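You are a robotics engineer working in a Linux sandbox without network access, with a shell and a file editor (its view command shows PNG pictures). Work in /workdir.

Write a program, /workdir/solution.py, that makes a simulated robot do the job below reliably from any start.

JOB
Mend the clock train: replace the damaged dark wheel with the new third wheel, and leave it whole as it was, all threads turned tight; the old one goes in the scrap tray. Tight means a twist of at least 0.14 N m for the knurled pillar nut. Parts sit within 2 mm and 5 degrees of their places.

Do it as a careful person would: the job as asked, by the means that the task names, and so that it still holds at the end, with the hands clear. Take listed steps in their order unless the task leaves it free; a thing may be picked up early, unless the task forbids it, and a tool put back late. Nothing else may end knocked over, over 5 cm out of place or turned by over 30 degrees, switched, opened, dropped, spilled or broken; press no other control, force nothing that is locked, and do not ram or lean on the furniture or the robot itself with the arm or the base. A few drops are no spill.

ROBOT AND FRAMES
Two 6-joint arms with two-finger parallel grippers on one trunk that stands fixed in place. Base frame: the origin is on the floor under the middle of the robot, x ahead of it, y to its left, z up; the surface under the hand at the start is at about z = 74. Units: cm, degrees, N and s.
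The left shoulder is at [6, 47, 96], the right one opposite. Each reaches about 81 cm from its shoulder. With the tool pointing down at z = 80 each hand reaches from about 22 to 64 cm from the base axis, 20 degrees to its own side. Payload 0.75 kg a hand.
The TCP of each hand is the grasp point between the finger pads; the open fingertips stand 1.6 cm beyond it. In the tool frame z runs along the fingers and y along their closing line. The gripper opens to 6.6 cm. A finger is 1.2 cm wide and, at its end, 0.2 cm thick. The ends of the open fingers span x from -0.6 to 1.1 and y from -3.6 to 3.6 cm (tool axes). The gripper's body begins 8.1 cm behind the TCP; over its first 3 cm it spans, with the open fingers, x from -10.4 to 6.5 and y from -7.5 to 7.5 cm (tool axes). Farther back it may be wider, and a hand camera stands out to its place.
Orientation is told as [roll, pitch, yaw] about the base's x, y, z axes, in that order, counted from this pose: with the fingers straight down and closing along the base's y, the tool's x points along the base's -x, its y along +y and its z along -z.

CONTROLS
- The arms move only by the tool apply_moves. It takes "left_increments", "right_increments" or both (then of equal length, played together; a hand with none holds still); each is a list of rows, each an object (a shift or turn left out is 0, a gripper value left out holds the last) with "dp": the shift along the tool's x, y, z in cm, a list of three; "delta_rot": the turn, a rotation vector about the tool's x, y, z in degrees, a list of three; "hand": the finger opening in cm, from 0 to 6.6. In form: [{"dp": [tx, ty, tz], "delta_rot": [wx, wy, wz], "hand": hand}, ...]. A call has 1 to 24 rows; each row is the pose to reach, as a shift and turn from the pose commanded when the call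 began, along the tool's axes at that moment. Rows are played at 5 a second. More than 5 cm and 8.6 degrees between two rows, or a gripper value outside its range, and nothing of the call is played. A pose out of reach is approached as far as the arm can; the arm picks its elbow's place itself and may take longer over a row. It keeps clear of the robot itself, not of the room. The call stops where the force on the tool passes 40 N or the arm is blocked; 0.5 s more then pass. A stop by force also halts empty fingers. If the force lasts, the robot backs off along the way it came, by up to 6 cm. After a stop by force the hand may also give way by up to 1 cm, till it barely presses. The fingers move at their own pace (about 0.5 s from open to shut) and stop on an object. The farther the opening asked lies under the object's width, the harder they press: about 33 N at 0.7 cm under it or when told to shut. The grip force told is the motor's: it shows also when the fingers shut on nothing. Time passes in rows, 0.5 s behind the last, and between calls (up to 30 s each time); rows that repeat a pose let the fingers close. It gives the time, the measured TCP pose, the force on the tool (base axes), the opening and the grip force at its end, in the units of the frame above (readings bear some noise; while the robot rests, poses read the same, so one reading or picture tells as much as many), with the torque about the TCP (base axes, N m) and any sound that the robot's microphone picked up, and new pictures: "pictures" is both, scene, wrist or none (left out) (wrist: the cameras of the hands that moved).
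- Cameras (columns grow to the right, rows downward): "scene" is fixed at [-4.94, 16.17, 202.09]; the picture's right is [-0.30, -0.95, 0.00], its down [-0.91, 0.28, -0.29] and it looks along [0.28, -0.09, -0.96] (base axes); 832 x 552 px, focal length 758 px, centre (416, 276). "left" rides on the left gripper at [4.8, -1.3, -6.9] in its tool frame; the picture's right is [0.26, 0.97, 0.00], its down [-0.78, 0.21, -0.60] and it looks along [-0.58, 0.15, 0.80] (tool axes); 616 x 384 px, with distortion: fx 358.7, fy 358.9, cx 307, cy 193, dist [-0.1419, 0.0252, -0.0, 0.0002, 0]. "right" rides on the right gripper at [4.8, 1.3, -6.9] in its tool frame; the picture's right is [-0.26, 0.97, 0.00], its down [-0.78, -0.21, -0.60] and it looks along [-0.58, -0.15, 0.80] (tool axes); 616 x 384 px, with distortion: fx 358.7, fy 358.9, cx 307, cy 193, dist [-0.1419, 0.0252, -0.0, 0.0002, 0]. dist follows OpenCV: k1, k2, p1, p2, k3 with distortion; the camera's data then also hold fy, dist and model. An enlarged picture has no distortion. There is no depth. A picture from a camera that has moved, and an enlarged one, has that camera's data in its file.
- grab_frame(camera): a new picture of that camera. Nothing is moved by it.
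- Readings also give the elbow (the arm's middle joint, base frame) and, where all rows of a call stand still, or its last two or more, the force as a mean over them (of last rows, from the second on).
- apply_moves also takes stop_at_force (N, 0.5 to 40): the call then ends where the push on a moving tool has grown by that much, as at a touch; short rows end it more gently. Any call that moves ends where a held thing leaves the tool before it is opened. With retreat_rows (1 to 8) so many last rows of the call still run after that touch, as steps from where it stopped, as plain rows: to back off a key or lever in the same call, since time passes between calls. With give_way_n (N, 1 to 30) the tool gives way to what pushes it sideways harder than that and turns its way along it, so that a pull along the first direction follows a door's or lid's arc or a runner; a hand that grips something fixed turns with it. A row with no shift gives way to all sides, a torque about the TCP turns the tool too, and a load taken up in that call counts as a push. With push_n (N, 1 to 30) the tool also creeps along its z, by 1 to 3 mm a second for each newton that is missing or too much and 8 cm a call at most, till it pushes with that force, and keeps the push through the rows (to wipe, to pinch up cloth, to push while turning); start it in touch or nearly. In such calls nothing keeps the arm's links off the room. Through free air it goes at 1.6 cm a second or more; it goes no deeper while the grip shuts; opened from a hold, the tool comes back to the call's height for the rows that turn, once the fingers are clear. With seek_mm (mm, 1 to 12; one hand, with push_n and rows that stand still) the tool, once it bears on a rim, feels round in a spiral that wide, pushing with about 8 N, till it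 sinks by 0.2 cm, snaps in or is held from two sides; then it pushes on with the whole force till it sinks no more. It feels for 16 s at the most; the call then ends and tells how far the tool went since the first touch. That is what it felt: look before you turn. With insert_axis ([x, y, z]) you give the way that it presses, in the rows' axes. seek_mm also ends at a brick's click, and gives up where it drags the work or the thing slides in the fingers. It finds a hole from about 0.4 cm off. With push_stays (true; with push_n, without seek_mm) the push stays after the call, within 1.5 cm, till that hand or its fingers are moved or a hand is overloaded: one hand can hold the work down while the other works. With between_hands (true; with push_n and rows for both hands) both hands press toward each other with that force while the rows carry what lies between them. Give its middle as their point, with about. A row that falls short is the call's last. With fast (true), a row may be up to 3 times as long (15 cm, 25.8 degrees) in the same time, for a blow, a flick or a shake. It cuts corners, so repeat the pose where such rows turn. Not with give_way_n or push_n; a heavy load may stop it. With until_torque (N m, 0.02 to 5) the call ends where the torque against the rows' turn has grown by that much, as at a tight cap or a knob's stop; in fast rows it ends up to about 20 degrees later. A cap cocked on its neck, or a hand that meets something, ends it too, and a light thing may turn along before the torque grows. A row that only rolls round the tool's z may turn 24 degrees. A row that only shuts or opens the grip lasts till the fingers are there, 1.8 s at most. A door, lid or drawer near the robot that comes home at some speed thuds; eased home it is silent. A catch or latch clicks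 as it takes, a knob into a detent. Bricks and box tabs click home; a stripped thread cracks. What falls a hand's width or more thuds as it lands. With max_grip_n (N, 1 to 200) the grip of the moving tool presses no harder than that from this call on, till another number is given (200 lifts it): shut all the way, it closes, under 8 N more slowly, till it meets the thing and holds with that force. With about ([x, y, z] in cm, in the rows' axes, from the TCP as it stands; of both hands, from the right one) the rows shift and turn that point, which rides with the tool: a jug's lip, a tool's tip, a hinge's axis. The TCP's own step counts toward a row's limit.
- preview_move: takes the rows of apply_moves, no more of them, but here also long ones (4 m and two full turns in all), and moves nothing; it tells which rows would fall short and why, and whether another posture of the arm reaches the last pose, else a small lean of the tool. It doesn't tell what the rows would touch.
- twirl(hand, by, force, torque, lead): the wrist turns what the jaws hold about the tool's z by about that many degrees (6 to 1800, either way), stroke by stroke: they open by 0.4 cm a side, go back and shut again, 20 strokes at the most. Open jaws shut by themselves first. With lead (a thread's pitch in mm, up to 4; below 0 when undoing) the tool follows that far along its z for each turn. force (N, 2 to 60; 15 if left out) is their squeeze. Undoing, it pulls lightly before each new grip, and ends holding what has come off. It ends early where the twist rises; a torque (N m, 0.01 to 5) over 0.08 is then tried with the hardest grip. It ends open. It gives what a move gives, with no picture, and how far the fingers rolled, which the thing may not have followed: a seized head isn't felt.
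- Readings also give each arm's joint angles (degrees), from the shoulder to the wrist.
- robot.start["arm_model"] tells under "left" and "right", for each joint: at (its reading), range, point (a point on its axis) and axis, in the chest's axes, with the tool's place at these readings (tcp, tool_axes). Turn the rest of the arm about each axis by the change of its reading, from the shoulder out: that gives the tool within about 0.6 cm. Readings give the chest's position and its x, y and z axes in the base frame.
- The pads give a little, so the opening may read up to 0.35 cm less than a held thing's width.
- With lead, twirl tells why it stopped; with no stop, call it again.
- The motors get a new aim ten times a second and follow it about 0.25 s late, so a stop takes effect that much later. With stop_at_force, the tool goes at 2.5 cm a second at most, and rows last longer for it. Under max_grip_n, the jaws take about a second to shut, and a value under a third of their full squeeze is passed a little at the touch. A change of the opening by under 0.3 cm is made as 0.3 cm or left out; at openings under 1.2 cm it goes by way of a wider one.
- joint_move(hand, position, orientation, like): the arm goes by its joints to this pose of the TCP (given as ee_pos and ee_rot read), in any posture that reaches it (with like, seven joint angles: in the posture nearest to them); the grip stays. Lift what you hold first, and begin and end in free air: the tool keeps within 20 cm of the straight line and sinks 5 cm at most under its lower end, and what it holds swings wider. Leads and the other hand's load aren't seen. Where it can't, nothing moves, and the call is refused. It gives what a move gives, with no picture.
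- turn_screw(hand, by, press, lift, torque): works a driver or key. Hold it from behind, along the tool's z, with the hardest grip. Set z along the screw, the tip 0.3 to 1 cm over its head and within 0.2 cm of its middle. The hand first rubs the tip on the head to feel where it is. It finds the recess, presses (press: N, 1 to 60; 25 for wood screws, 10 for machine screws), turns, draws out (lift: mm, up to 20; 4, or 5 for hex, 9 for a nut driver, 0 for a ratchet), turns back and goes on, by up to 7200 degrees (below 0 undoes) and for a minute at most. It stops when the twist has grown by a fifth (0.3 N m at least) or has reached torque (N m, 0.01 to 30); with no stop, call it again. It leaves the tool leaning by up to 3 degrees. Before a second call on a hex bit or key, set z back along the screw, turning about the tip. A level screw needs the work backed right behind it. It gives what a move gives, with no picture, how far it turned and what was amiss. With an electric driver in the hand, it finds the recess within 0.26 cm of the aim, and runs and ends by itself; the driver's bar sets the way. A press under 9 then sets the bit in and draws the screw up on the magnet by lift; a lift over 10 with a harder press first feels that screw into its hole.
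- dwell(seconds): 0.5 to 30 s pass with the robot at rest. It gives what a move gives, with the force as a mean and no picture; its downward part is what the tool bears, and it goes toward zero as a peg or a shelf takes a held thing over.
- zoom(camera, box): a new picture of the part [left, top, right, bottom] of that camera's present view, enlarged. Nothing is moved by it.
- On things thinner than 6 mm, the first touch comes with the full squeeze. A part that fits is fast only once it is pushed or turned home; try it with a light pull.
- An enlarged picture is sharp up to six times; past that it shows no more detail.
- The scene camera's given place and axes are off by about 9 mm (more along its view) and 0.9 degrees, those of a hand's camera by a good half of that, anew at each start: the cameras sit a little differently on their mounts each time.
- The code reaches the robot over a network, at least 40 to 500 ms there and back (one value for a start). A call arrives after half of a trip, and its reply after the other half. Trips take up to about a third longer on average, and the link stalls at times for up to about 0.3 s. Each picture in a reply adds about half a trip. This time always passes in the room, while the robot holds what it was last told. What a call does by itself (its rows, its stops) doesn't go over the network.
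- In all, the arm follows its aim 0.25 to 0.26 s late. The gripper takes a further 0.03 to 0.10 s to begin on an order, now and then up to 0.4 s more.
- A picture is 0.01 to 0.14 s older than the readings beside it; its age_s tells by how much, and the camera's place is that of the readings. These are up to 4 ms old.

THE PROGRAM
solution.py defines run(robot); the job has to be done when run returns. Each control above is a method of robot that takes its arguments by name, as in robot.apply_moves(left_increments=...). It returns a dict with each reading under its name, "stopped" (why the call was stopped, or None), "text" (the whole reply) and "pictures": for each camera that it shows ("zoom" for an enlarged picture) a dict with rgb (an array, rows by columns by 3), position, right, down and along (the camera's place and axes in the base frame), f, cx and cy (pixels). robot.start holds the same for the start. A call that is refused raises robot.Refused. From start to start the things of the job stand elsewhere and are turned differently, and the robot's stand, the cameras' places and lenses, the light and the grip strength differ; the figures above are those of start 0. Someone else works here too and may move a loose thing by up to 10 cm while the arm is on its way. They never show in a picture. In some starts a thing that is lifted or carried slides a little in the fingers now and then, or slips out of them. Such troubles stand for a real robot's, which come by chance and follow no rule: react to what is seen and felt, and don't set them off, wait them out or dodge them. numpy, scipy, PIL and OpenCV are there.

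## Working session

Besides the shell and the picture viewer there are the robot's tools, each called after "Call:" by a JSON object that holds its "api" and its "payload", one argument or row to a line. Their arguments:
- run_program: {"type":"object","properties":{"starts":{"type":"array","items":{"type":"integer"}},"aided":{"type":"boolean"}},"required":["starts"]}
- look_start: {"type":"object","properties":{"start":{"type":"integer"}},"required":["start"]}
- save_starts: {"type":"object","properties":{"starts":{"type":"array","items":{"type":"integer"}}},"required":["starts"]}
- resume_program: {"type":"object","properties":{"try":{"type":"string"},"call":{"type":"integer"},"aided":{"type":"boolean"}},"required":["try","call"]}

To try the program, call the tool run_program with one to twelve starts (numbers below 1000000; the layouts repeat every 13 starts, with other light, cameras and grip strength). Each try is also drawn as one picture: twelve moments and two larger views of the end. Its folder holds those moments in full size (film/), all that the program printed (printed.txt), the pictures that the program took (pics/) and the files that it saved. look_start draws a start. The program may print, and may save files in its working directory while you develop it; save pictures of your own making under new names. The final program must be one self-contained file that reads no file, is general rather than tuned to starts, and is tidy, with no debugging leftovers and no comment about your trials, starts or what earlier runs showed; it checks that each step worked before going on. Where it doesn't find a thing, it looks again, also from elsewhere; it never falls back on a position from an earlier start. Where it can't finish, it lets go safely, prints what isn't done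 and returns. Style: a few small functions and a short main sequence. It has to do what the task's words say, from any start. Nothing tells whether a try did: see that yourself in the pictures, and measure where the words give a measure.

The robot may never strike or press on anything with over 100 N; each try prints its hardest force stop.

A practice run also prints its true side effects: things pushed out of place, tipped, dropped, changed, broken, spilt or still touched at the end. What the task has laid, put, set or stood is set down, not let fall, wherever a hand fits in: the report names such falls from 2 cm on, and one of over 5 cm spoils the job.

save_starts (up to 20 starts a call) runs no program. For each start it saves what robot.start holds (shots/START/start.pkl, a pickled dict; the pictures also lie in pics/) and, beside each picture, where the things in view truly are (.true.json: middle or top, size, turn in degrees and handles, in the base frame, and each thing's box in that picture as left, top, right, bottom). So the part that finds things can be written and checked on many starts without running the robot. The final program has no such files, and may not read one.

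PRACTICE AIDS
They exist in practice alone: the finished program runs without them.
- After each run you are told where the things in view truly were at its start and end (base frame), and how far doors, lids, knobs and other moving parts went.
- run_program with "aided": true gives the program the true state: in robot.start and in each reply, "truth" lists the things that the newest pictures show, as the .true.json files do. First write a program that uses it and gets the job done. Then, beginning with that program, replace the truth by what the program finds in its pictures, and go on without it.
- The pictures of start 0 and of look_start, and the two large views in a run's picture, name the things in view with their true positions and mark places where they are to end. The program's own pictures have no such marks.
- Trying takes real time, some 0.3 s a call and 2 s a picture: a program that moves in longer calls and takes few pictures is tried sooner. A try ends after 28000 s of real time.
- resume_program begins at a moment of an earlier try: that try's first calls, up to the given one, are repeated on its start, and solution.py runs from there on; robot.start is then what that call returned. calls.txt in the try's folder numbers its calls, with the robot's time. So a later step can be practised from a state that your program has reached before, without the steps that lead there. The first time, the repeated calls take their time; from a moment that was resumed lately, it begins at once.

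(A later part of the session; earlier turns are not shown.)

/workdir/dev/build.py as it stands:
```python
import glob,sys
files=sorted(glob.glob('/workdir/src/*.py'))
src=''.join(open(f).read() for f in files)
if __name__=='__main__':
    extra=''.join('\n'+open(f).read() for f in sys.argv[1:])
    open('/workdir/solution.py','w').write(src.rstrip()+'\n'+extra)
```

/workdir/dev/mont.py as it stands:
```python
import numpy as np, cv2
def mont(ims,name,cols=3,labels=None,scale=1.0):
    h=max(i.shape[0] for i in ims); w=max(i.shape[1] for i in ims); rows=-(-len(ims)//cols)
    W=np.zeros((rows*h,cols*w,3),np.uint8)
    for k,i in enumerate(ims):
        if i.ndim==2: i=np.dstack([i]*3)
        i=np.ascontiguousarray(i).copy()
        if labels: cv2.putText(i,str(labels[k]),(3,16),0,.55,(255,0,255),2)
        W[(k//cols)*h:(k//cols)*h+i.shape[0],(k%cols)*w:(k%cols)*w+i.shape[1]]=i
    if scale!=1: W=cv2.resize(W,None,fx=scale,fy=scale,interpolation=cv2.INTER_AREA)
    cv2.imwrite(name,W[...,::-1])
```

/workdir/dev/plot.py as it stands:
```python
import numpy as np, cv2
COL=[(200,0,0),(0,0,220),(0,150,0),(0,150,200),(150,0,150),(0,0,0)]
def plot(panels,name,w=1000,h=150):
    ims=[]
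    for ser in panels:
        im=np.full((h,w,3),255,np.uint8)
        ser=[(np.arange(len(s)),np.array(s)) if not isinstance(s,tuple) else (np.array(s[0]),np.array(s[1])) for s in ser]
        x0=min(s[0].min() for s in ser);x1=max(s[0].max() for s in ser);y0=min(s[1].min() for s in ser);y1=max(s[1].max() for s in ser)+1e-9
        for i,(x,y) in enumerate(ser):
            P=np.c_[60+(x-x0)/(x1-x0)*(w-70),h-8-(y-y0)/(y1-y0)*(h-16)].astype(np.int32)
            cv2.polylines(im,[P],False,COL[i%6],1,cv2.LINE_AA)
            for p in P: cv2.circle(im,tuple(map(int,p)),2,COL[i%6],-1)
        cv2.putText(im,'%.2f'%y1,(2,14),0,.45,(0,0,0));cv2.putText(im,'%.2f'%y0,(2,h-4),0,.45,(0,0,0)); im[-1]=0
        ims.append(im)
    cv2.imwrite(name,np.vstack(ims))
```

```bash
cd /workdir && python3 dev/sum.py 46 && wc -l src/*.py && ls runs/046_start141 runs/046_start136 | head -40
```

```text
046_start136 s! s! 
  [take first 36 02:18] off [take second 136] off [take train 239] [take escape 269] s! s! s! [scra damaged 318] 
  [fit new 358 02:31] g! p0.19 [fit escape 396] s! s! p0.01 [fit train 434] **Trying again: the train bridge slipped out of the fingers.** p0.06 [fit second 512] seek[-0.15 -0.01 0.67] dt 18.6 off seek[-0.08 0.06 0.51] dt 18.6 off **Trying again: the second pillar nut slipped out of the fingers.** seek[-0.12 0.04 -0.1 ] dt 19.0 off seek[-0.29 0.08 0.02] dt 5.0 off seek[-0.2 0.1 -0.02] dt 19.4 off **Trying again: the second pillar nut does not go into its place.** seek[-0.18 0.03 -0.04] dt 5.4 off seek[-0.07 0.04 -0. ] dt 19.0 off seek[-0.18 0.07 -0.06] dt 18.8 off **Trying again: the second pillar nut does not go into its place.** o! o! s! o! o! s! s! seek[-0.08 0.07 -0.08] dt 7.3 off seek[-0.28 0.08 0.12] dt 7.2 off seek[-0.18 0.07 -0.05] dt 18.7 off **Stopped: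 the second pillar nut does not go into its place. Not done: fit the second pillar nut, fit the first **
046_start137 
  [take first 28 02:17] held off s! s! [take second 207] off [take train 308] [take escape 336] s! s! s! s! [scra damaged 384] 
  [fit new 430 02:34] g! p0.24 [fit escape 473] s! s! g! p0.02 [fit train 512] p0.08 [fit second 557] seek[ 0.01 -0.03 0.46] dt 18.6 held T [fit first 689] **Trying again: the first pillar nut slipped out of the fingers.** seek[ 0.01 -0.03 0.43] dt 7.4 held T
046_start138 o! o! o! 
  [take first 32 02:18] off [take second 200] off [take train 304] [take escape 330] s! s! s! [scra damaged 370] 
  [fit new 414 02:34] g! p0.17 [fit escape 497] s! s! p0.04 [fit train 545] p0.06 [fit second 591] seek[-0.11 -0.05 0.47] dt 18.5 held T [fit first 726] seek[0. 0.03 0.46] dt 18.8 held T
046_start139 
  [take first 25 02:17] held off s! s! [take second 221] off [take train 312] [take escape 336] [scra damaged 368] 
  [fit new 408 02:33] g! p0.19 [fit escape 453] s! p-0.07 [fit train 489] o! o! o! g! g! g! p0.11 [fit second 568] seek[0.01 0.09 0.84] dt 8.4 off seek[-0.08 -0. 0.58] dt 18.1 held T [fit first 744] s! seek[-0.13 -0.04 0.54] dt 7.1 held T
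046_start140 
  [take first 28 02:18] s! off **Trying again: the first pillar nut slipped out of the fingers.** [take second 299] off s! s! s! [take train 398] [take escape 424] s! s! s! [scra damaged 464] 
  [fit new 506 02:37] g! p0.12 [fit escape 582] s! s! <thud, thud> **Trying again: the escape wheel slipped out of the fingers.** o! o! o! o! o! o! o! o! o! o! o! o! o! o! o! o! o! o! o! LODGED+ **Trying again: the escape wheel lies out of reach.** o! o! o! o! o! o! o! o! o! o! o! o! o! o! o! o! o! o! o! LODGED+ **Trying again: the escape wheel lies out of reach.** o! o! o! o! o! o! o! o! o! o! o! o! o! o! o! o! o! o! o! LODGED+ **Stopped: the escape wheel lies out of reach. Not done: fit the escape wheel, fit the train bridge, fit the sec**
046_start141 o! o! o! o! o! o! o! o! o! o! o! o! o! o! o! o! o! o! o! o! o! o! o! o! o! o! o! o! o! o! o! o! o! o! o! **Stopped: the new wheel is nowhere to be seen. Not done: find the parts and mend the train.**
046_start142 
  [take first 32 02:18] off [take second 149] off s! [take train 272] [take escape 307] s! s! s! s! [scra damaged 352] 
  [fit new 402 02:33] s! g! p0.21 [fit escape 483] s! s! s! p-0.03 [fit train 532] p0.08 [fit second 586] s! seek[-0.03 -0.04 0.52] dt 19.1 held T [fit first 738] s! s! seek[-0.05 0.01 0.44] dt 19.2 held T
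046_start143 s! 
  [take first 39 02:17] off s! s! s! [take second 159] off [take train 279] [take escape 317] s! s! s! [scra damaged 367] s! s! s! o! 
  [fit new 420 02:32] g! p0.13 [fit escape 514] s! s! s! s! s! s! s! s! s! s! s! s! s! s! s! s! g! p0.68 g! p0.03 [fit train 686] p0.06 [fit second 747] seek[ 0.14 -0.02 0.27] dt 15.5 held T [fit first 909] s! s! seek[ 0.11 -0.05 0.27] dt 19.4 held T! T
046_start144 
  [take first 27 02:18] off [take second 126] off [take train 230] [take escape 258] s! s! s! s! [scra damaged 296] 
  [fit new 336 02:30] g! p0.24 [fit escape 374] s! s! s! p0.10 [fit train 414] p0.13 [fit second 455] seek[-0.1 -0.03 0.64] dt 10.3 held T [fit first 590] seek[-0.04 0. 0.56] dt 11.2 held T
046_start145 
  [take first 28 02:17] s! off s! s! s! [take second 231] off [take train 333] [take escape 361] s! s! s! [scra damaged 401] 
  [fit new 442 02:34] s! g! p0.22 [fit escape 527] s! s! g! p0.03 [fit train 571] p0.03 [fit second 615] **Trying again: the second pillar nut slipped out of the fingers.** seek[-0.02 -0.03 0.36] dt 15.0 held T! T [fit first 786] s! seek[ 0.04 -0.04 0.18] dt 15.6 held T
046_start146 
  [take first 26 02:17] s! off [take second 203] off [take train 298] [take escape 323] [scra damaged 359] 
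  [fit new 402 02:33] s! g! p0.19 [fit escape 439] p0.53 p0.56 p0.05 [fit train 508] p-0.05 [fit second 550] s! seek[-0.17 0.05 0.62] dt 18.2 held T [fit first 680] seek[ 0.04 -0.01 0.44] dt 18.7 held T
046_start147 o! 
  [take first 26 02:17] off [take second 128] off [take train 234] [take escape 265] s! s! s! [scra damaged 306] 
  [fit new 349 02:30] p0.19 [fit escape 383] s! s! p-0.01 [fit train 422] p0.04 [fit second 463] seek[0.05 0.02 0.54] dt 10.4 held T [fit first 587] seek[ 0.03 -0.04 0.5 ] dt 18.4 held T
   108 src/10_geom.py
   312 src/20_vision.py
   118 src/30_shapes.py
   346 src/40_hand.py
   318 src/50_bench.py
   207 src/60_workshop.py
   155 src/70_plan.py
   409 src/80_steps.py
    84 src/90_main.py
  2057 total
runs/046_start136:
calls.txt
film
film.png
fit2.ck
fit3.ck
fit5.ck
held1.ck
held2.ck
held3.ck
held5.ck
k001_spot.pkl
k002_spot.pkl
k003_look.pkl
k004_look.pkl
k005_look.pkl
k006_look.pkl
k007_spot.pkl
k008_look.pkl
k009_look.pkl
k010_look.pkl
k011_look.pkl
k012_spot.pkl
k013_look.pkl
k014_look.pkl
k015_look.pkl
k016_look.pkl
k017_spot.pkl
k018_look.pkl
k019_look.pkl
k020_look.pkl
k021_look.pkl
k022_spot.pkl
k023_look.pkl
k024_look.pkl
k025_look.pkl
k026_look.pkl
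k027_spot.pkl
k028_look.pkl
k029_look.pkl
```

```bash
cd /workdir; cat dev/env.py
```

```text
import sys,pickle,json,glob,time
sys.path.insert(0,'/workdir/dev')
import build
exec(compile(build.src,'sol','exec'))
from mont import mont
from plot import plot
np.set_printoptions(precision=2,suppress=True,linewidth=200)
def draw(fit,k=0,z=1,crop=0):
    view,shape,corners=fit.terms[k]; o,e,s=fit.matches[k]
    im=cv2.resize(view.rgb.astype(np.uint8),None,fx=z,fy=z,interpolation=cv2.INTER_CUBIC); at=o.at(view.pixels(corners(fit.x)))
    m=np.abs(np.sum((at-e)*o.normal,1))
    for p,ss,mm in zip(at,s,m):
        cv2.circle(im,tuple(np.round(((p+.5)*z-.5)*8).astype(int).tolist()),10,(0,255,0) if ss>.5 and mm<1.5 else (255,0,0) if ss>.5 else (0,80,255),-1,cv2.LINE_AA,3)
    if crop and len(at): im=cv2.getRectSubPix(im,(crop,crop),tuple(((at.min(0)+at.max(0))/2*z).tolist()))
    return im
def wire(view,shape,z=1,im=None):
    if im is None: im=cv2.resize(view.rgb.astype(np.uint8),None,fx=z,fy=z,interpolation=cv2.INTER_CUBIC)
    for m,c in shape.solids:
        h=cv2.convexHull((((view.project(c)+.5)*z-.5).clip(-5000,5000)*8).astype(np.int32)); cv2.polylines(im,[h],True,(0,255,255),1,cv2.LINE_AA,3)
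    return im
def rpose(r,h): return frame(Rotation.from_euler('xyz',r[h+'_ee_rot'],degrees=True).as_matrix()@TOOL_DOWN,r[h+'_ee_pos'])
def kview(k,fingers=True):
    v=View.__new__(View); v.rgb=k['rgb'].astype(np.float32); v.valid=k['valid']; v.f=k['f']; v.centre=k['centre']; v.contrasts={}
    v.pose=k['pose']@k['mount'] if 'mount' in k else k['vpose']
    return v.without(fingers_shape(k['gap']).moved(k['pose'])) if fingers and 'mount' in k else v
def shot(s):
    st=pickle.load(open(f'/workdir/shots/{s}/start.pkl','rb')); T=json.load(open(f'/workdir/shots/{s}/pics/000_scene.true.json'))['things']
    b=[t for t in T if t['name']=='train bridge'][0]; return st,T,spun(b['yaw'],b['centre'][:2]+[74])
def K(run,n): return pickle.load(open(glob.glob(f'/workdir/runs/{run}/k{n:03d}_*.pkl')[0],'rb'))
def kv(k):
    v=View.__new__(View); v.rgb=k['rgb'].astype(np.float32); v.valid=k['valid']; v.f=k['f']; v.centre=k['centre']; v.contrasts={}; v.pose=k['vpose']; return v
def savepng(ims,name,cols=2,size=None):
    size=size or ims[0].shape[1::-1]; ims=[cv2.resize(np.asarray(i).astype(np.uint8),size,interpolation=cv2.INTER_AREA) for i in ims]
    while len(ims)%cols: ims.append(np.zeros_like(ims[0]))
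    cv2.imwrite('/tmp/'+name+'.png',np.vstack([np.hstack(ims[i:i+cols]) for i in range(0,len(ims),cols)])[...,::-1])
def loadck(path):
    class U(pickle.Unpickler):
        def persistent_load(s, i): return None if i in('robot','none') else globals()[i[4:]]
    return U(open('/workdir/runs/' + path + '.ck', 'rb')).load()[1]
def plays(d):
    out=[]
    with open(f'/workdir/runs/{d}/plays.pkl','rb') as f:
        try:
            while 1: out.append(pickle.load(f))
        except EOFError: return out
```

```bash
cd /workdir && cat src/60_workshop.py src/90_main.py
```

```text
# ---------------------------------------------------------------- finding things and moving about

class Workshop:
    """Both hands, the things on the table, and the ways to look and to move. One hand works at a time."""
    SEARCH_PLACES = [(x, y) for x in (32, 54) for y in (-24, 0, 24)]

    def __init__(self, robot):
        self.robot, self.busy, self.parts = robot, None, []
        self.camera_fix, self.gains = np.eye(4), np.ones(3)
        self.hands = [Hand(robot, side) for side in ('right', 'left')]
        self.movement, self.tray = Movement(), Tray()

    def survey(self):
        """Finds the movement, the tray and the free mat, and lets each hand learn where it truly is."""
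        for hand in self.hands:
            hand.jump(hand.home)
        view = self.overview()
        self.gains = view.balance()
        self.bench = Bench(view, spun(90, (*np.mean(self.SEARCH_PLACES, 0), TABLE)))
        seen = self.search(self.movement)
        self.movement.pose = spun(bearing(seen[:3, 0]), (*seen[:2, 3], TABLE))
        self.camera_fix = self.movement.pose @ inverse(seen)
        self.tray.pose = self.search(self.tray)
        view = self.overview()
        self.bench, self.first_picture = Bench(view.without(*self.others()), self.movement.pose), view.rgb
        self.hands = [hand for hand in self.hands[::-1] if self.calibrate(hand)]
        if not self.hands:
            raise Failed('no hand camera shows the movement')

    def viewpoints(self, hand, target):
        """The poses from which a hand's camera sees a point from afar."""
        point = hand.mount[:3, 3] + 28 * hand.mount[:3, :3] @ unit([0, -.1, 1])
        poses = [tool_pose(target, bearing(target - hand.chain.shoulder) + yaw, lean, point)
                 for lean in (-8, 4, 16) for yaw in (-15, 15, -40, 40)]
        relief = self.relief()
        return [pose for pose in poses if relief.allows(hand, pose, FULL_GAP, 5, 25)]

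    def calibrate(self, hand):
        """Looks at the movement, if need be from several places; tells whether it was made out."""
        for pose in self.viewpoints(hand, carry(self.movement.pose, UP * 4))[:4]:
            self.travel(hand, pose)
            view = hand.picture()
            hand.gains = hand.gains * view.balance()
            if hand.find_mount(view) and hand.sight(view, self.movement.bulk):
                self.check_direction(view)
                return True
        return False

    def check_direction(self, view):
        """Turns the movement's frame round if the bridge's jewels lie the other way."""
        rings = np.vstack([circle(.3, NUT_SEAT, x) for x in ARBORS.values()])
        self.movement.pose = max((self.movement.pose @ spun(half) for half in (0, 180)),
                                 key=lambda pose: view.share(carry(pose, rings), 'no brass'))

    def loose_parts(self):
        return [part for part in self.parts if not part.fitted and all(hand.part is not part for hand in self.hands)]

    def others(self, thing=None):
        """The shapes of all that stands on the table, but for one thing and what the hands hold."""
        self.movement.fitted = {part.key for part in self.parts if part.fitted} if self.parts else self.movement.fitted
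        things = [self.movement, self.tray] + self.loose_parts()
        shapes = [each.bulk for each in things if each is not thing and each.pose is not None]
        if thing in self.parts and thing.fitted:
            shapes[0] = movement_shape(self.movement.fitted - {thing.key}).moved(self.movement.pose)
        return shapes

    def relief(self, thing=None, spare=0):
        return Relief(self.bench, self.others(thing), spare)

    def scene_view(self, reply):
        view = View(next(iter(reply['pictures'].values())), self.gains)
        view.pose = self.camera_fix @ view.pose
        return view

    def overview(self):
        self.park()
        return self.scene_view(self.robot.grab_frame(camera='scene'))

    def close_up(self, overview, place, radius=14):
        self.park()
        size = np.array(overview.valid.shape[::-1])
        half = np.minimum(size / size[1] * radius * overview.f / np.linalg.norm(place - overview.pose[:3, 3]), size / 2)
        middle = np.clip(overview.project(place), half, size - half)
        return self.scene_view(self.robot.zoom(camera='scene', box=np.r_[middle - half, middle + half].astype(int).tolist()))

    def masked(self, view, thing):
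        """A view less the things that could be taken for the given one."""
        solids = [solid for shape in self.others(thing) for solid in shape.solids if solid[0] not in ('wood', 'red')]
        return view.without(Shape(solids)) if solids else view

    def spot(self, view, thing, place, reach):
        """The pose of a thing that a view shows within reach of a place, or None."""
        spread = [1, 1, 1.2, 1, 1, 6] if thing is self.movement else [.8, .8, .6, *thing.wobble]
        view = self.masked(view, thing)
        fit = locate(view, thing.shape, thing.guesses(place), reach, spread)
        enough = fit.support > .5 and fit.count * max(fit.support + .3, 1) > thing.least_edges
        pose = thing.borne_out(view, fit.pose) if enough else None
        if pose is None or thing is self.movement:
            return pose
        return self.grounded(thing, pose, thing.middle(pose) - view.pose[:3, 3])

    def grounded(self, thing, pose, way):
        """The pose slid along a line till the thing rests on the table, in the tray or, if it fell, on a block."""
        place = thing.middle(pose)
        in_tray = thing is not self.tray and self.tray.holds(place)
        ground = TABLE + (self.tray.floor if in_tray else thing.astray * self.bench.read(self.bench.tops, place))
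        return shifted(pose, way * (ground - carry(pose, thing.feet)[:, 2].min()) / way[2])

    def outlooks(self, thing):
        """The scene camera's view, then the hands' from place to place; each with its places and a closer look.

        What has gone astray is only sought where the scene has changed.
        """
        overview = self.overview()
        if thing.astray:
            change = np.abs(cv2.blur(np.log((overview.rgb + 20) / (self.first_picture + 20)), (3, 3))).max(2)
            overview.valid *= cv2.dilate(np.uint8(change > .25), np.ones((19, 19), np.uint8))
        yield overview, self.SEARCH_PLACES, lambda place: self.close_up(overview, place)
        for place in self.SEARCH_PLACES:
            options = [(hand, pose) for hand in self.hands for pose in self.viewpoints(hand, np.r_[place, TABLE])[:1]]
            if options:
                hand, pose = min(options, key=lambda option: abs(option[0].chain.shoulder[1] - place[1]))
                self.travel(hand, pose, FULL_GAP)
                view = hand.unhidden(hand.picture())
                yield view, [place], lambda _: view

    def search(self, thing):
        """Looks for a thing all over the table, and gives its pose."""
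        for view, places, closer in self.outlooks(thing):
            guesses, tried = [pose for place in places for poses in thing.guesses(place) for pose in poses], []
            for pose in candidates(self.masked(view, thing), thing.shape, guesses, 13):
                place = thing.middle(pose)
                if len(tried) < len(places) + 1 and all(np.linalg.norm(place - other) > 3 for other in tried):
                    tried.append(place)
                    found = self.spot(closer(place), thing, place, 3)
                    if found is not None:
                        return found
        raise Failed(f'the {thing.name} is nowhere to be seen')

    def search_movement(self, wheel):
        """Looks from several sides for a wheel that lies among the others; gives its pose, or None."""
        views = [self.close_up(self.overview(), wheel.middle(wheel.seat))]
        for hand in self.hands:
            for pose in self.viewpoints(hand, wheel.middle(wheel.seat))[2:4]:
                self.travel(hand, pose, FULL_GAP)
                views.append(hand.unhidden(self.look(hand)))
        views = [view.without(*(part.bulk for part in self.loose_parts() if part is not wheel)) for view in views]
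        pose, clarity = wheel.lodged_pose(views, carry(self.movement.pose, lattice((-13, -7.5, 1), (13, 7.5, 9), .3)))
        return pose if clarity > (.55 if wheel.standing_pose(views)[1] > .65 else .3) else None

    def review(self, things):
        """Finds things anew, in case they were moved. One that does not show keeps its last place."""
        view = self.overview()
        for thing in things:
            place = thing.middle(thing.pose)
            seen = self.spot(self.close_up(view, place), thing, place, 4)
            with contextlib.suppress(Failed):
                thing.pose = self.search(thing) if seen is None else seen

    def look(self, hand):
        """A picture of a hand's camera; the hand's place is corrected by what it shows of the movement."""
        view = hand.picture()
        hand.sight(view, self.others()[0])
        return view

    def raised(self, hand, pose, height):
        """The pose lifted till fingers and load are at a height, and drawn in as far as the arm's length demands."""
        pose = shifted(pose, UP * max(0, height - carry(pose, hand.lowest_points()).min(0)[2]))
        for _ in range(12):
            joints = hand.joints_for(pose)
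            if joints is not None and joints[2] > 14:
                break
            pose = shifted(pose, .6 * unit((hand.chain.shoulder - pose[:3, 3]) * [1, 1, 0]))
        return pose

    def lift(self, hand, by):
        hand.line(self.raised(hand, shifted(hand.pose, UP * by), TABLE), speed=1.5)

    def travel(self, hand, goal, gap=None):
        """Takes a hand to a pose: up, over whatever lies between, and down. To a near one it may go straight."""
        if self.busy is not hand:
            self.park()
        self.busy, relief = hand, self.relief()
        for height in [TABLE] * int(np.linalg.norm((goal - hand.pose)[:3, 3]) < 4) + [86, 91, 97, 103]:
            first, second = (self.raised(hand, pose, height) for pose in (hand.pose, goal))
            up, top = hand.straight(hand.pose, first, hand.joints), hand.joints_for(second)
            down = None if top is None else hand.straight(second, goal, top)
            if up and down and relief.passable(hand, up[-1], top):
                return hand.follow(up + [top] + down, gap=gap)
        raise Failed(f'the {hand.side} hand finds no free way')

    def come_over(self, hand, part, goal, gap=None):
        """Takes a hand over a part's place. Leaning over a stud, its camera sees little, so it first looks from farther back."""
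        back = shifted(goal, goal[:3, 2] * [-18, -18, 0] + UP)
        on_stud = isinstance(part, Nut) and (part.fitted or hand.part is part)
        if on_stud and angle(goal[:3, 2], -UP) > 10 and self.relief().allows(hand, back, hand.gap):
            self.travel(hand, back, gap)
            self.look(hand)
        self.travel(hand, goal, gap)

    def park(self):
        """Takes the hand that is at work out of the way."""
        if self.busy:
            self.travel(self.busy, self.busy.home)
            self.busy = None


# ---------------------------------------------------------------- the job

def list_parts(shop):
    """The nuts, the bridge, the escape wheel and the damaged wheel in the order in which they come out; the new wheel."""
    movement = shop.movement
    shop.parts = [Nut(f'{end} pillar nut', x, movement, (x, 0, NUT_SEAT)) for end, x in zip(('first', 'second'), PILLARS)]
    shop.parts += [Bridge('train bridge', 'bridge', movement, (0, 0, BRIDGE_SEAT)), Wheel('escape wheel', 'escape', movement),
                   Wheel('damaged wheel', 'third', movement, 'dark'), Wheel('new wheel', 'third', movement)]
    new = shop.parts[-1]
    shop.parts.append(Wheel('centre wheel', 'centre', movement))
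    new.fitted, new.pose = False, None
    new.pose = shop.search(new)
    return shop.parts[:-1]


def take_out(shop, part):
    bring(shop, part, fitting_holds(shop, part))


def scrap(shop, part):
    """Lays a part in the tray and looks whether it is there."""
    for _ in range(3):
        bring(shop, part, [])
        shop.review([shop.tray, part])
        if shop.tray.holds(part.middle(part.pose)):
            return
    raise Failed(f'the {part.name} does not stay in the tray')


def free_hand(shop):
    """Lets the hand that is at work lay down what it holds, or open and lift clear."""
    hand = shop.busy
    if hand and not hand.part and hand.gap < 3:
        hand.grip(max(hand.gap + 1, 2))
    if hand:
        hand.line(shop.raised(hand, hand.pose, 86), speed=1.5, free=False)
    if hand and hand.part:
        lay(shop, hand, all_holds(shop, hand.part))


def find_again(shop, part):
    """Looks for a part that has gone astray, and first for what it may have hit. If it lies nowhere, it is on its seat."""
    part.fitted, part.lodged, part.astray = False, False, True
    shop.review([other for other in shop.loose_parts() if other is not part])
    try:
        part.pose = shop.search(part)
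    except Failed:
        seen = shop.search_movement(part) if isinstance(part, Wheel) else None
        part.fitted, part.lodged, part.pose = (True, False, part.seated) if seen is None else (False, True, seen)


def persist(shop, step, part):
    """Does a step; where that fails, frees the hand, finds the part again and begins anew."""
    for _ in range(3):
        try:
            return step(shop, part)
        except Failed as trouble:
            print(f'Trying again: {trouble}.')
            with contextlib.suppress(Lost):
                free_hand(shop)
            if isinstance(trouble, Lost) or part.astray or not part.fitted:
                find_again(shop, part)
    return step(shop, part)


def run(robot):
    shop, undone = Workshop(robot), ['find the parts and mend the train']
    try:
        shop.survey()
        first_nut, second_nut, bridge, escape, damaged, new = list_parts(shop)
        steps = [(take_out, part) for part in (first_nut, second_nut, bridge, escape)] + [(scrap, damaged)]
        steps += [(fit, part) for part in (new, escape, bridge, second_nut, first_nut)]
        undone = [f'{step.__name__.replace("_", " ")} the {part.name}' for step, part in steps]
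        for step, part in steps:
            persist(shop, step, part)
            undone.pop(0)
        shop.park()
    except (Failed, robot.Refused) as trouble:
        print(f'Stopped: {trouble}. Not done: {", ".join(undone) or "park the hand"}.')
        with contextlib.suppress(Failed, robot.Refused):
            free_hand(shop)
            shop.park()
```

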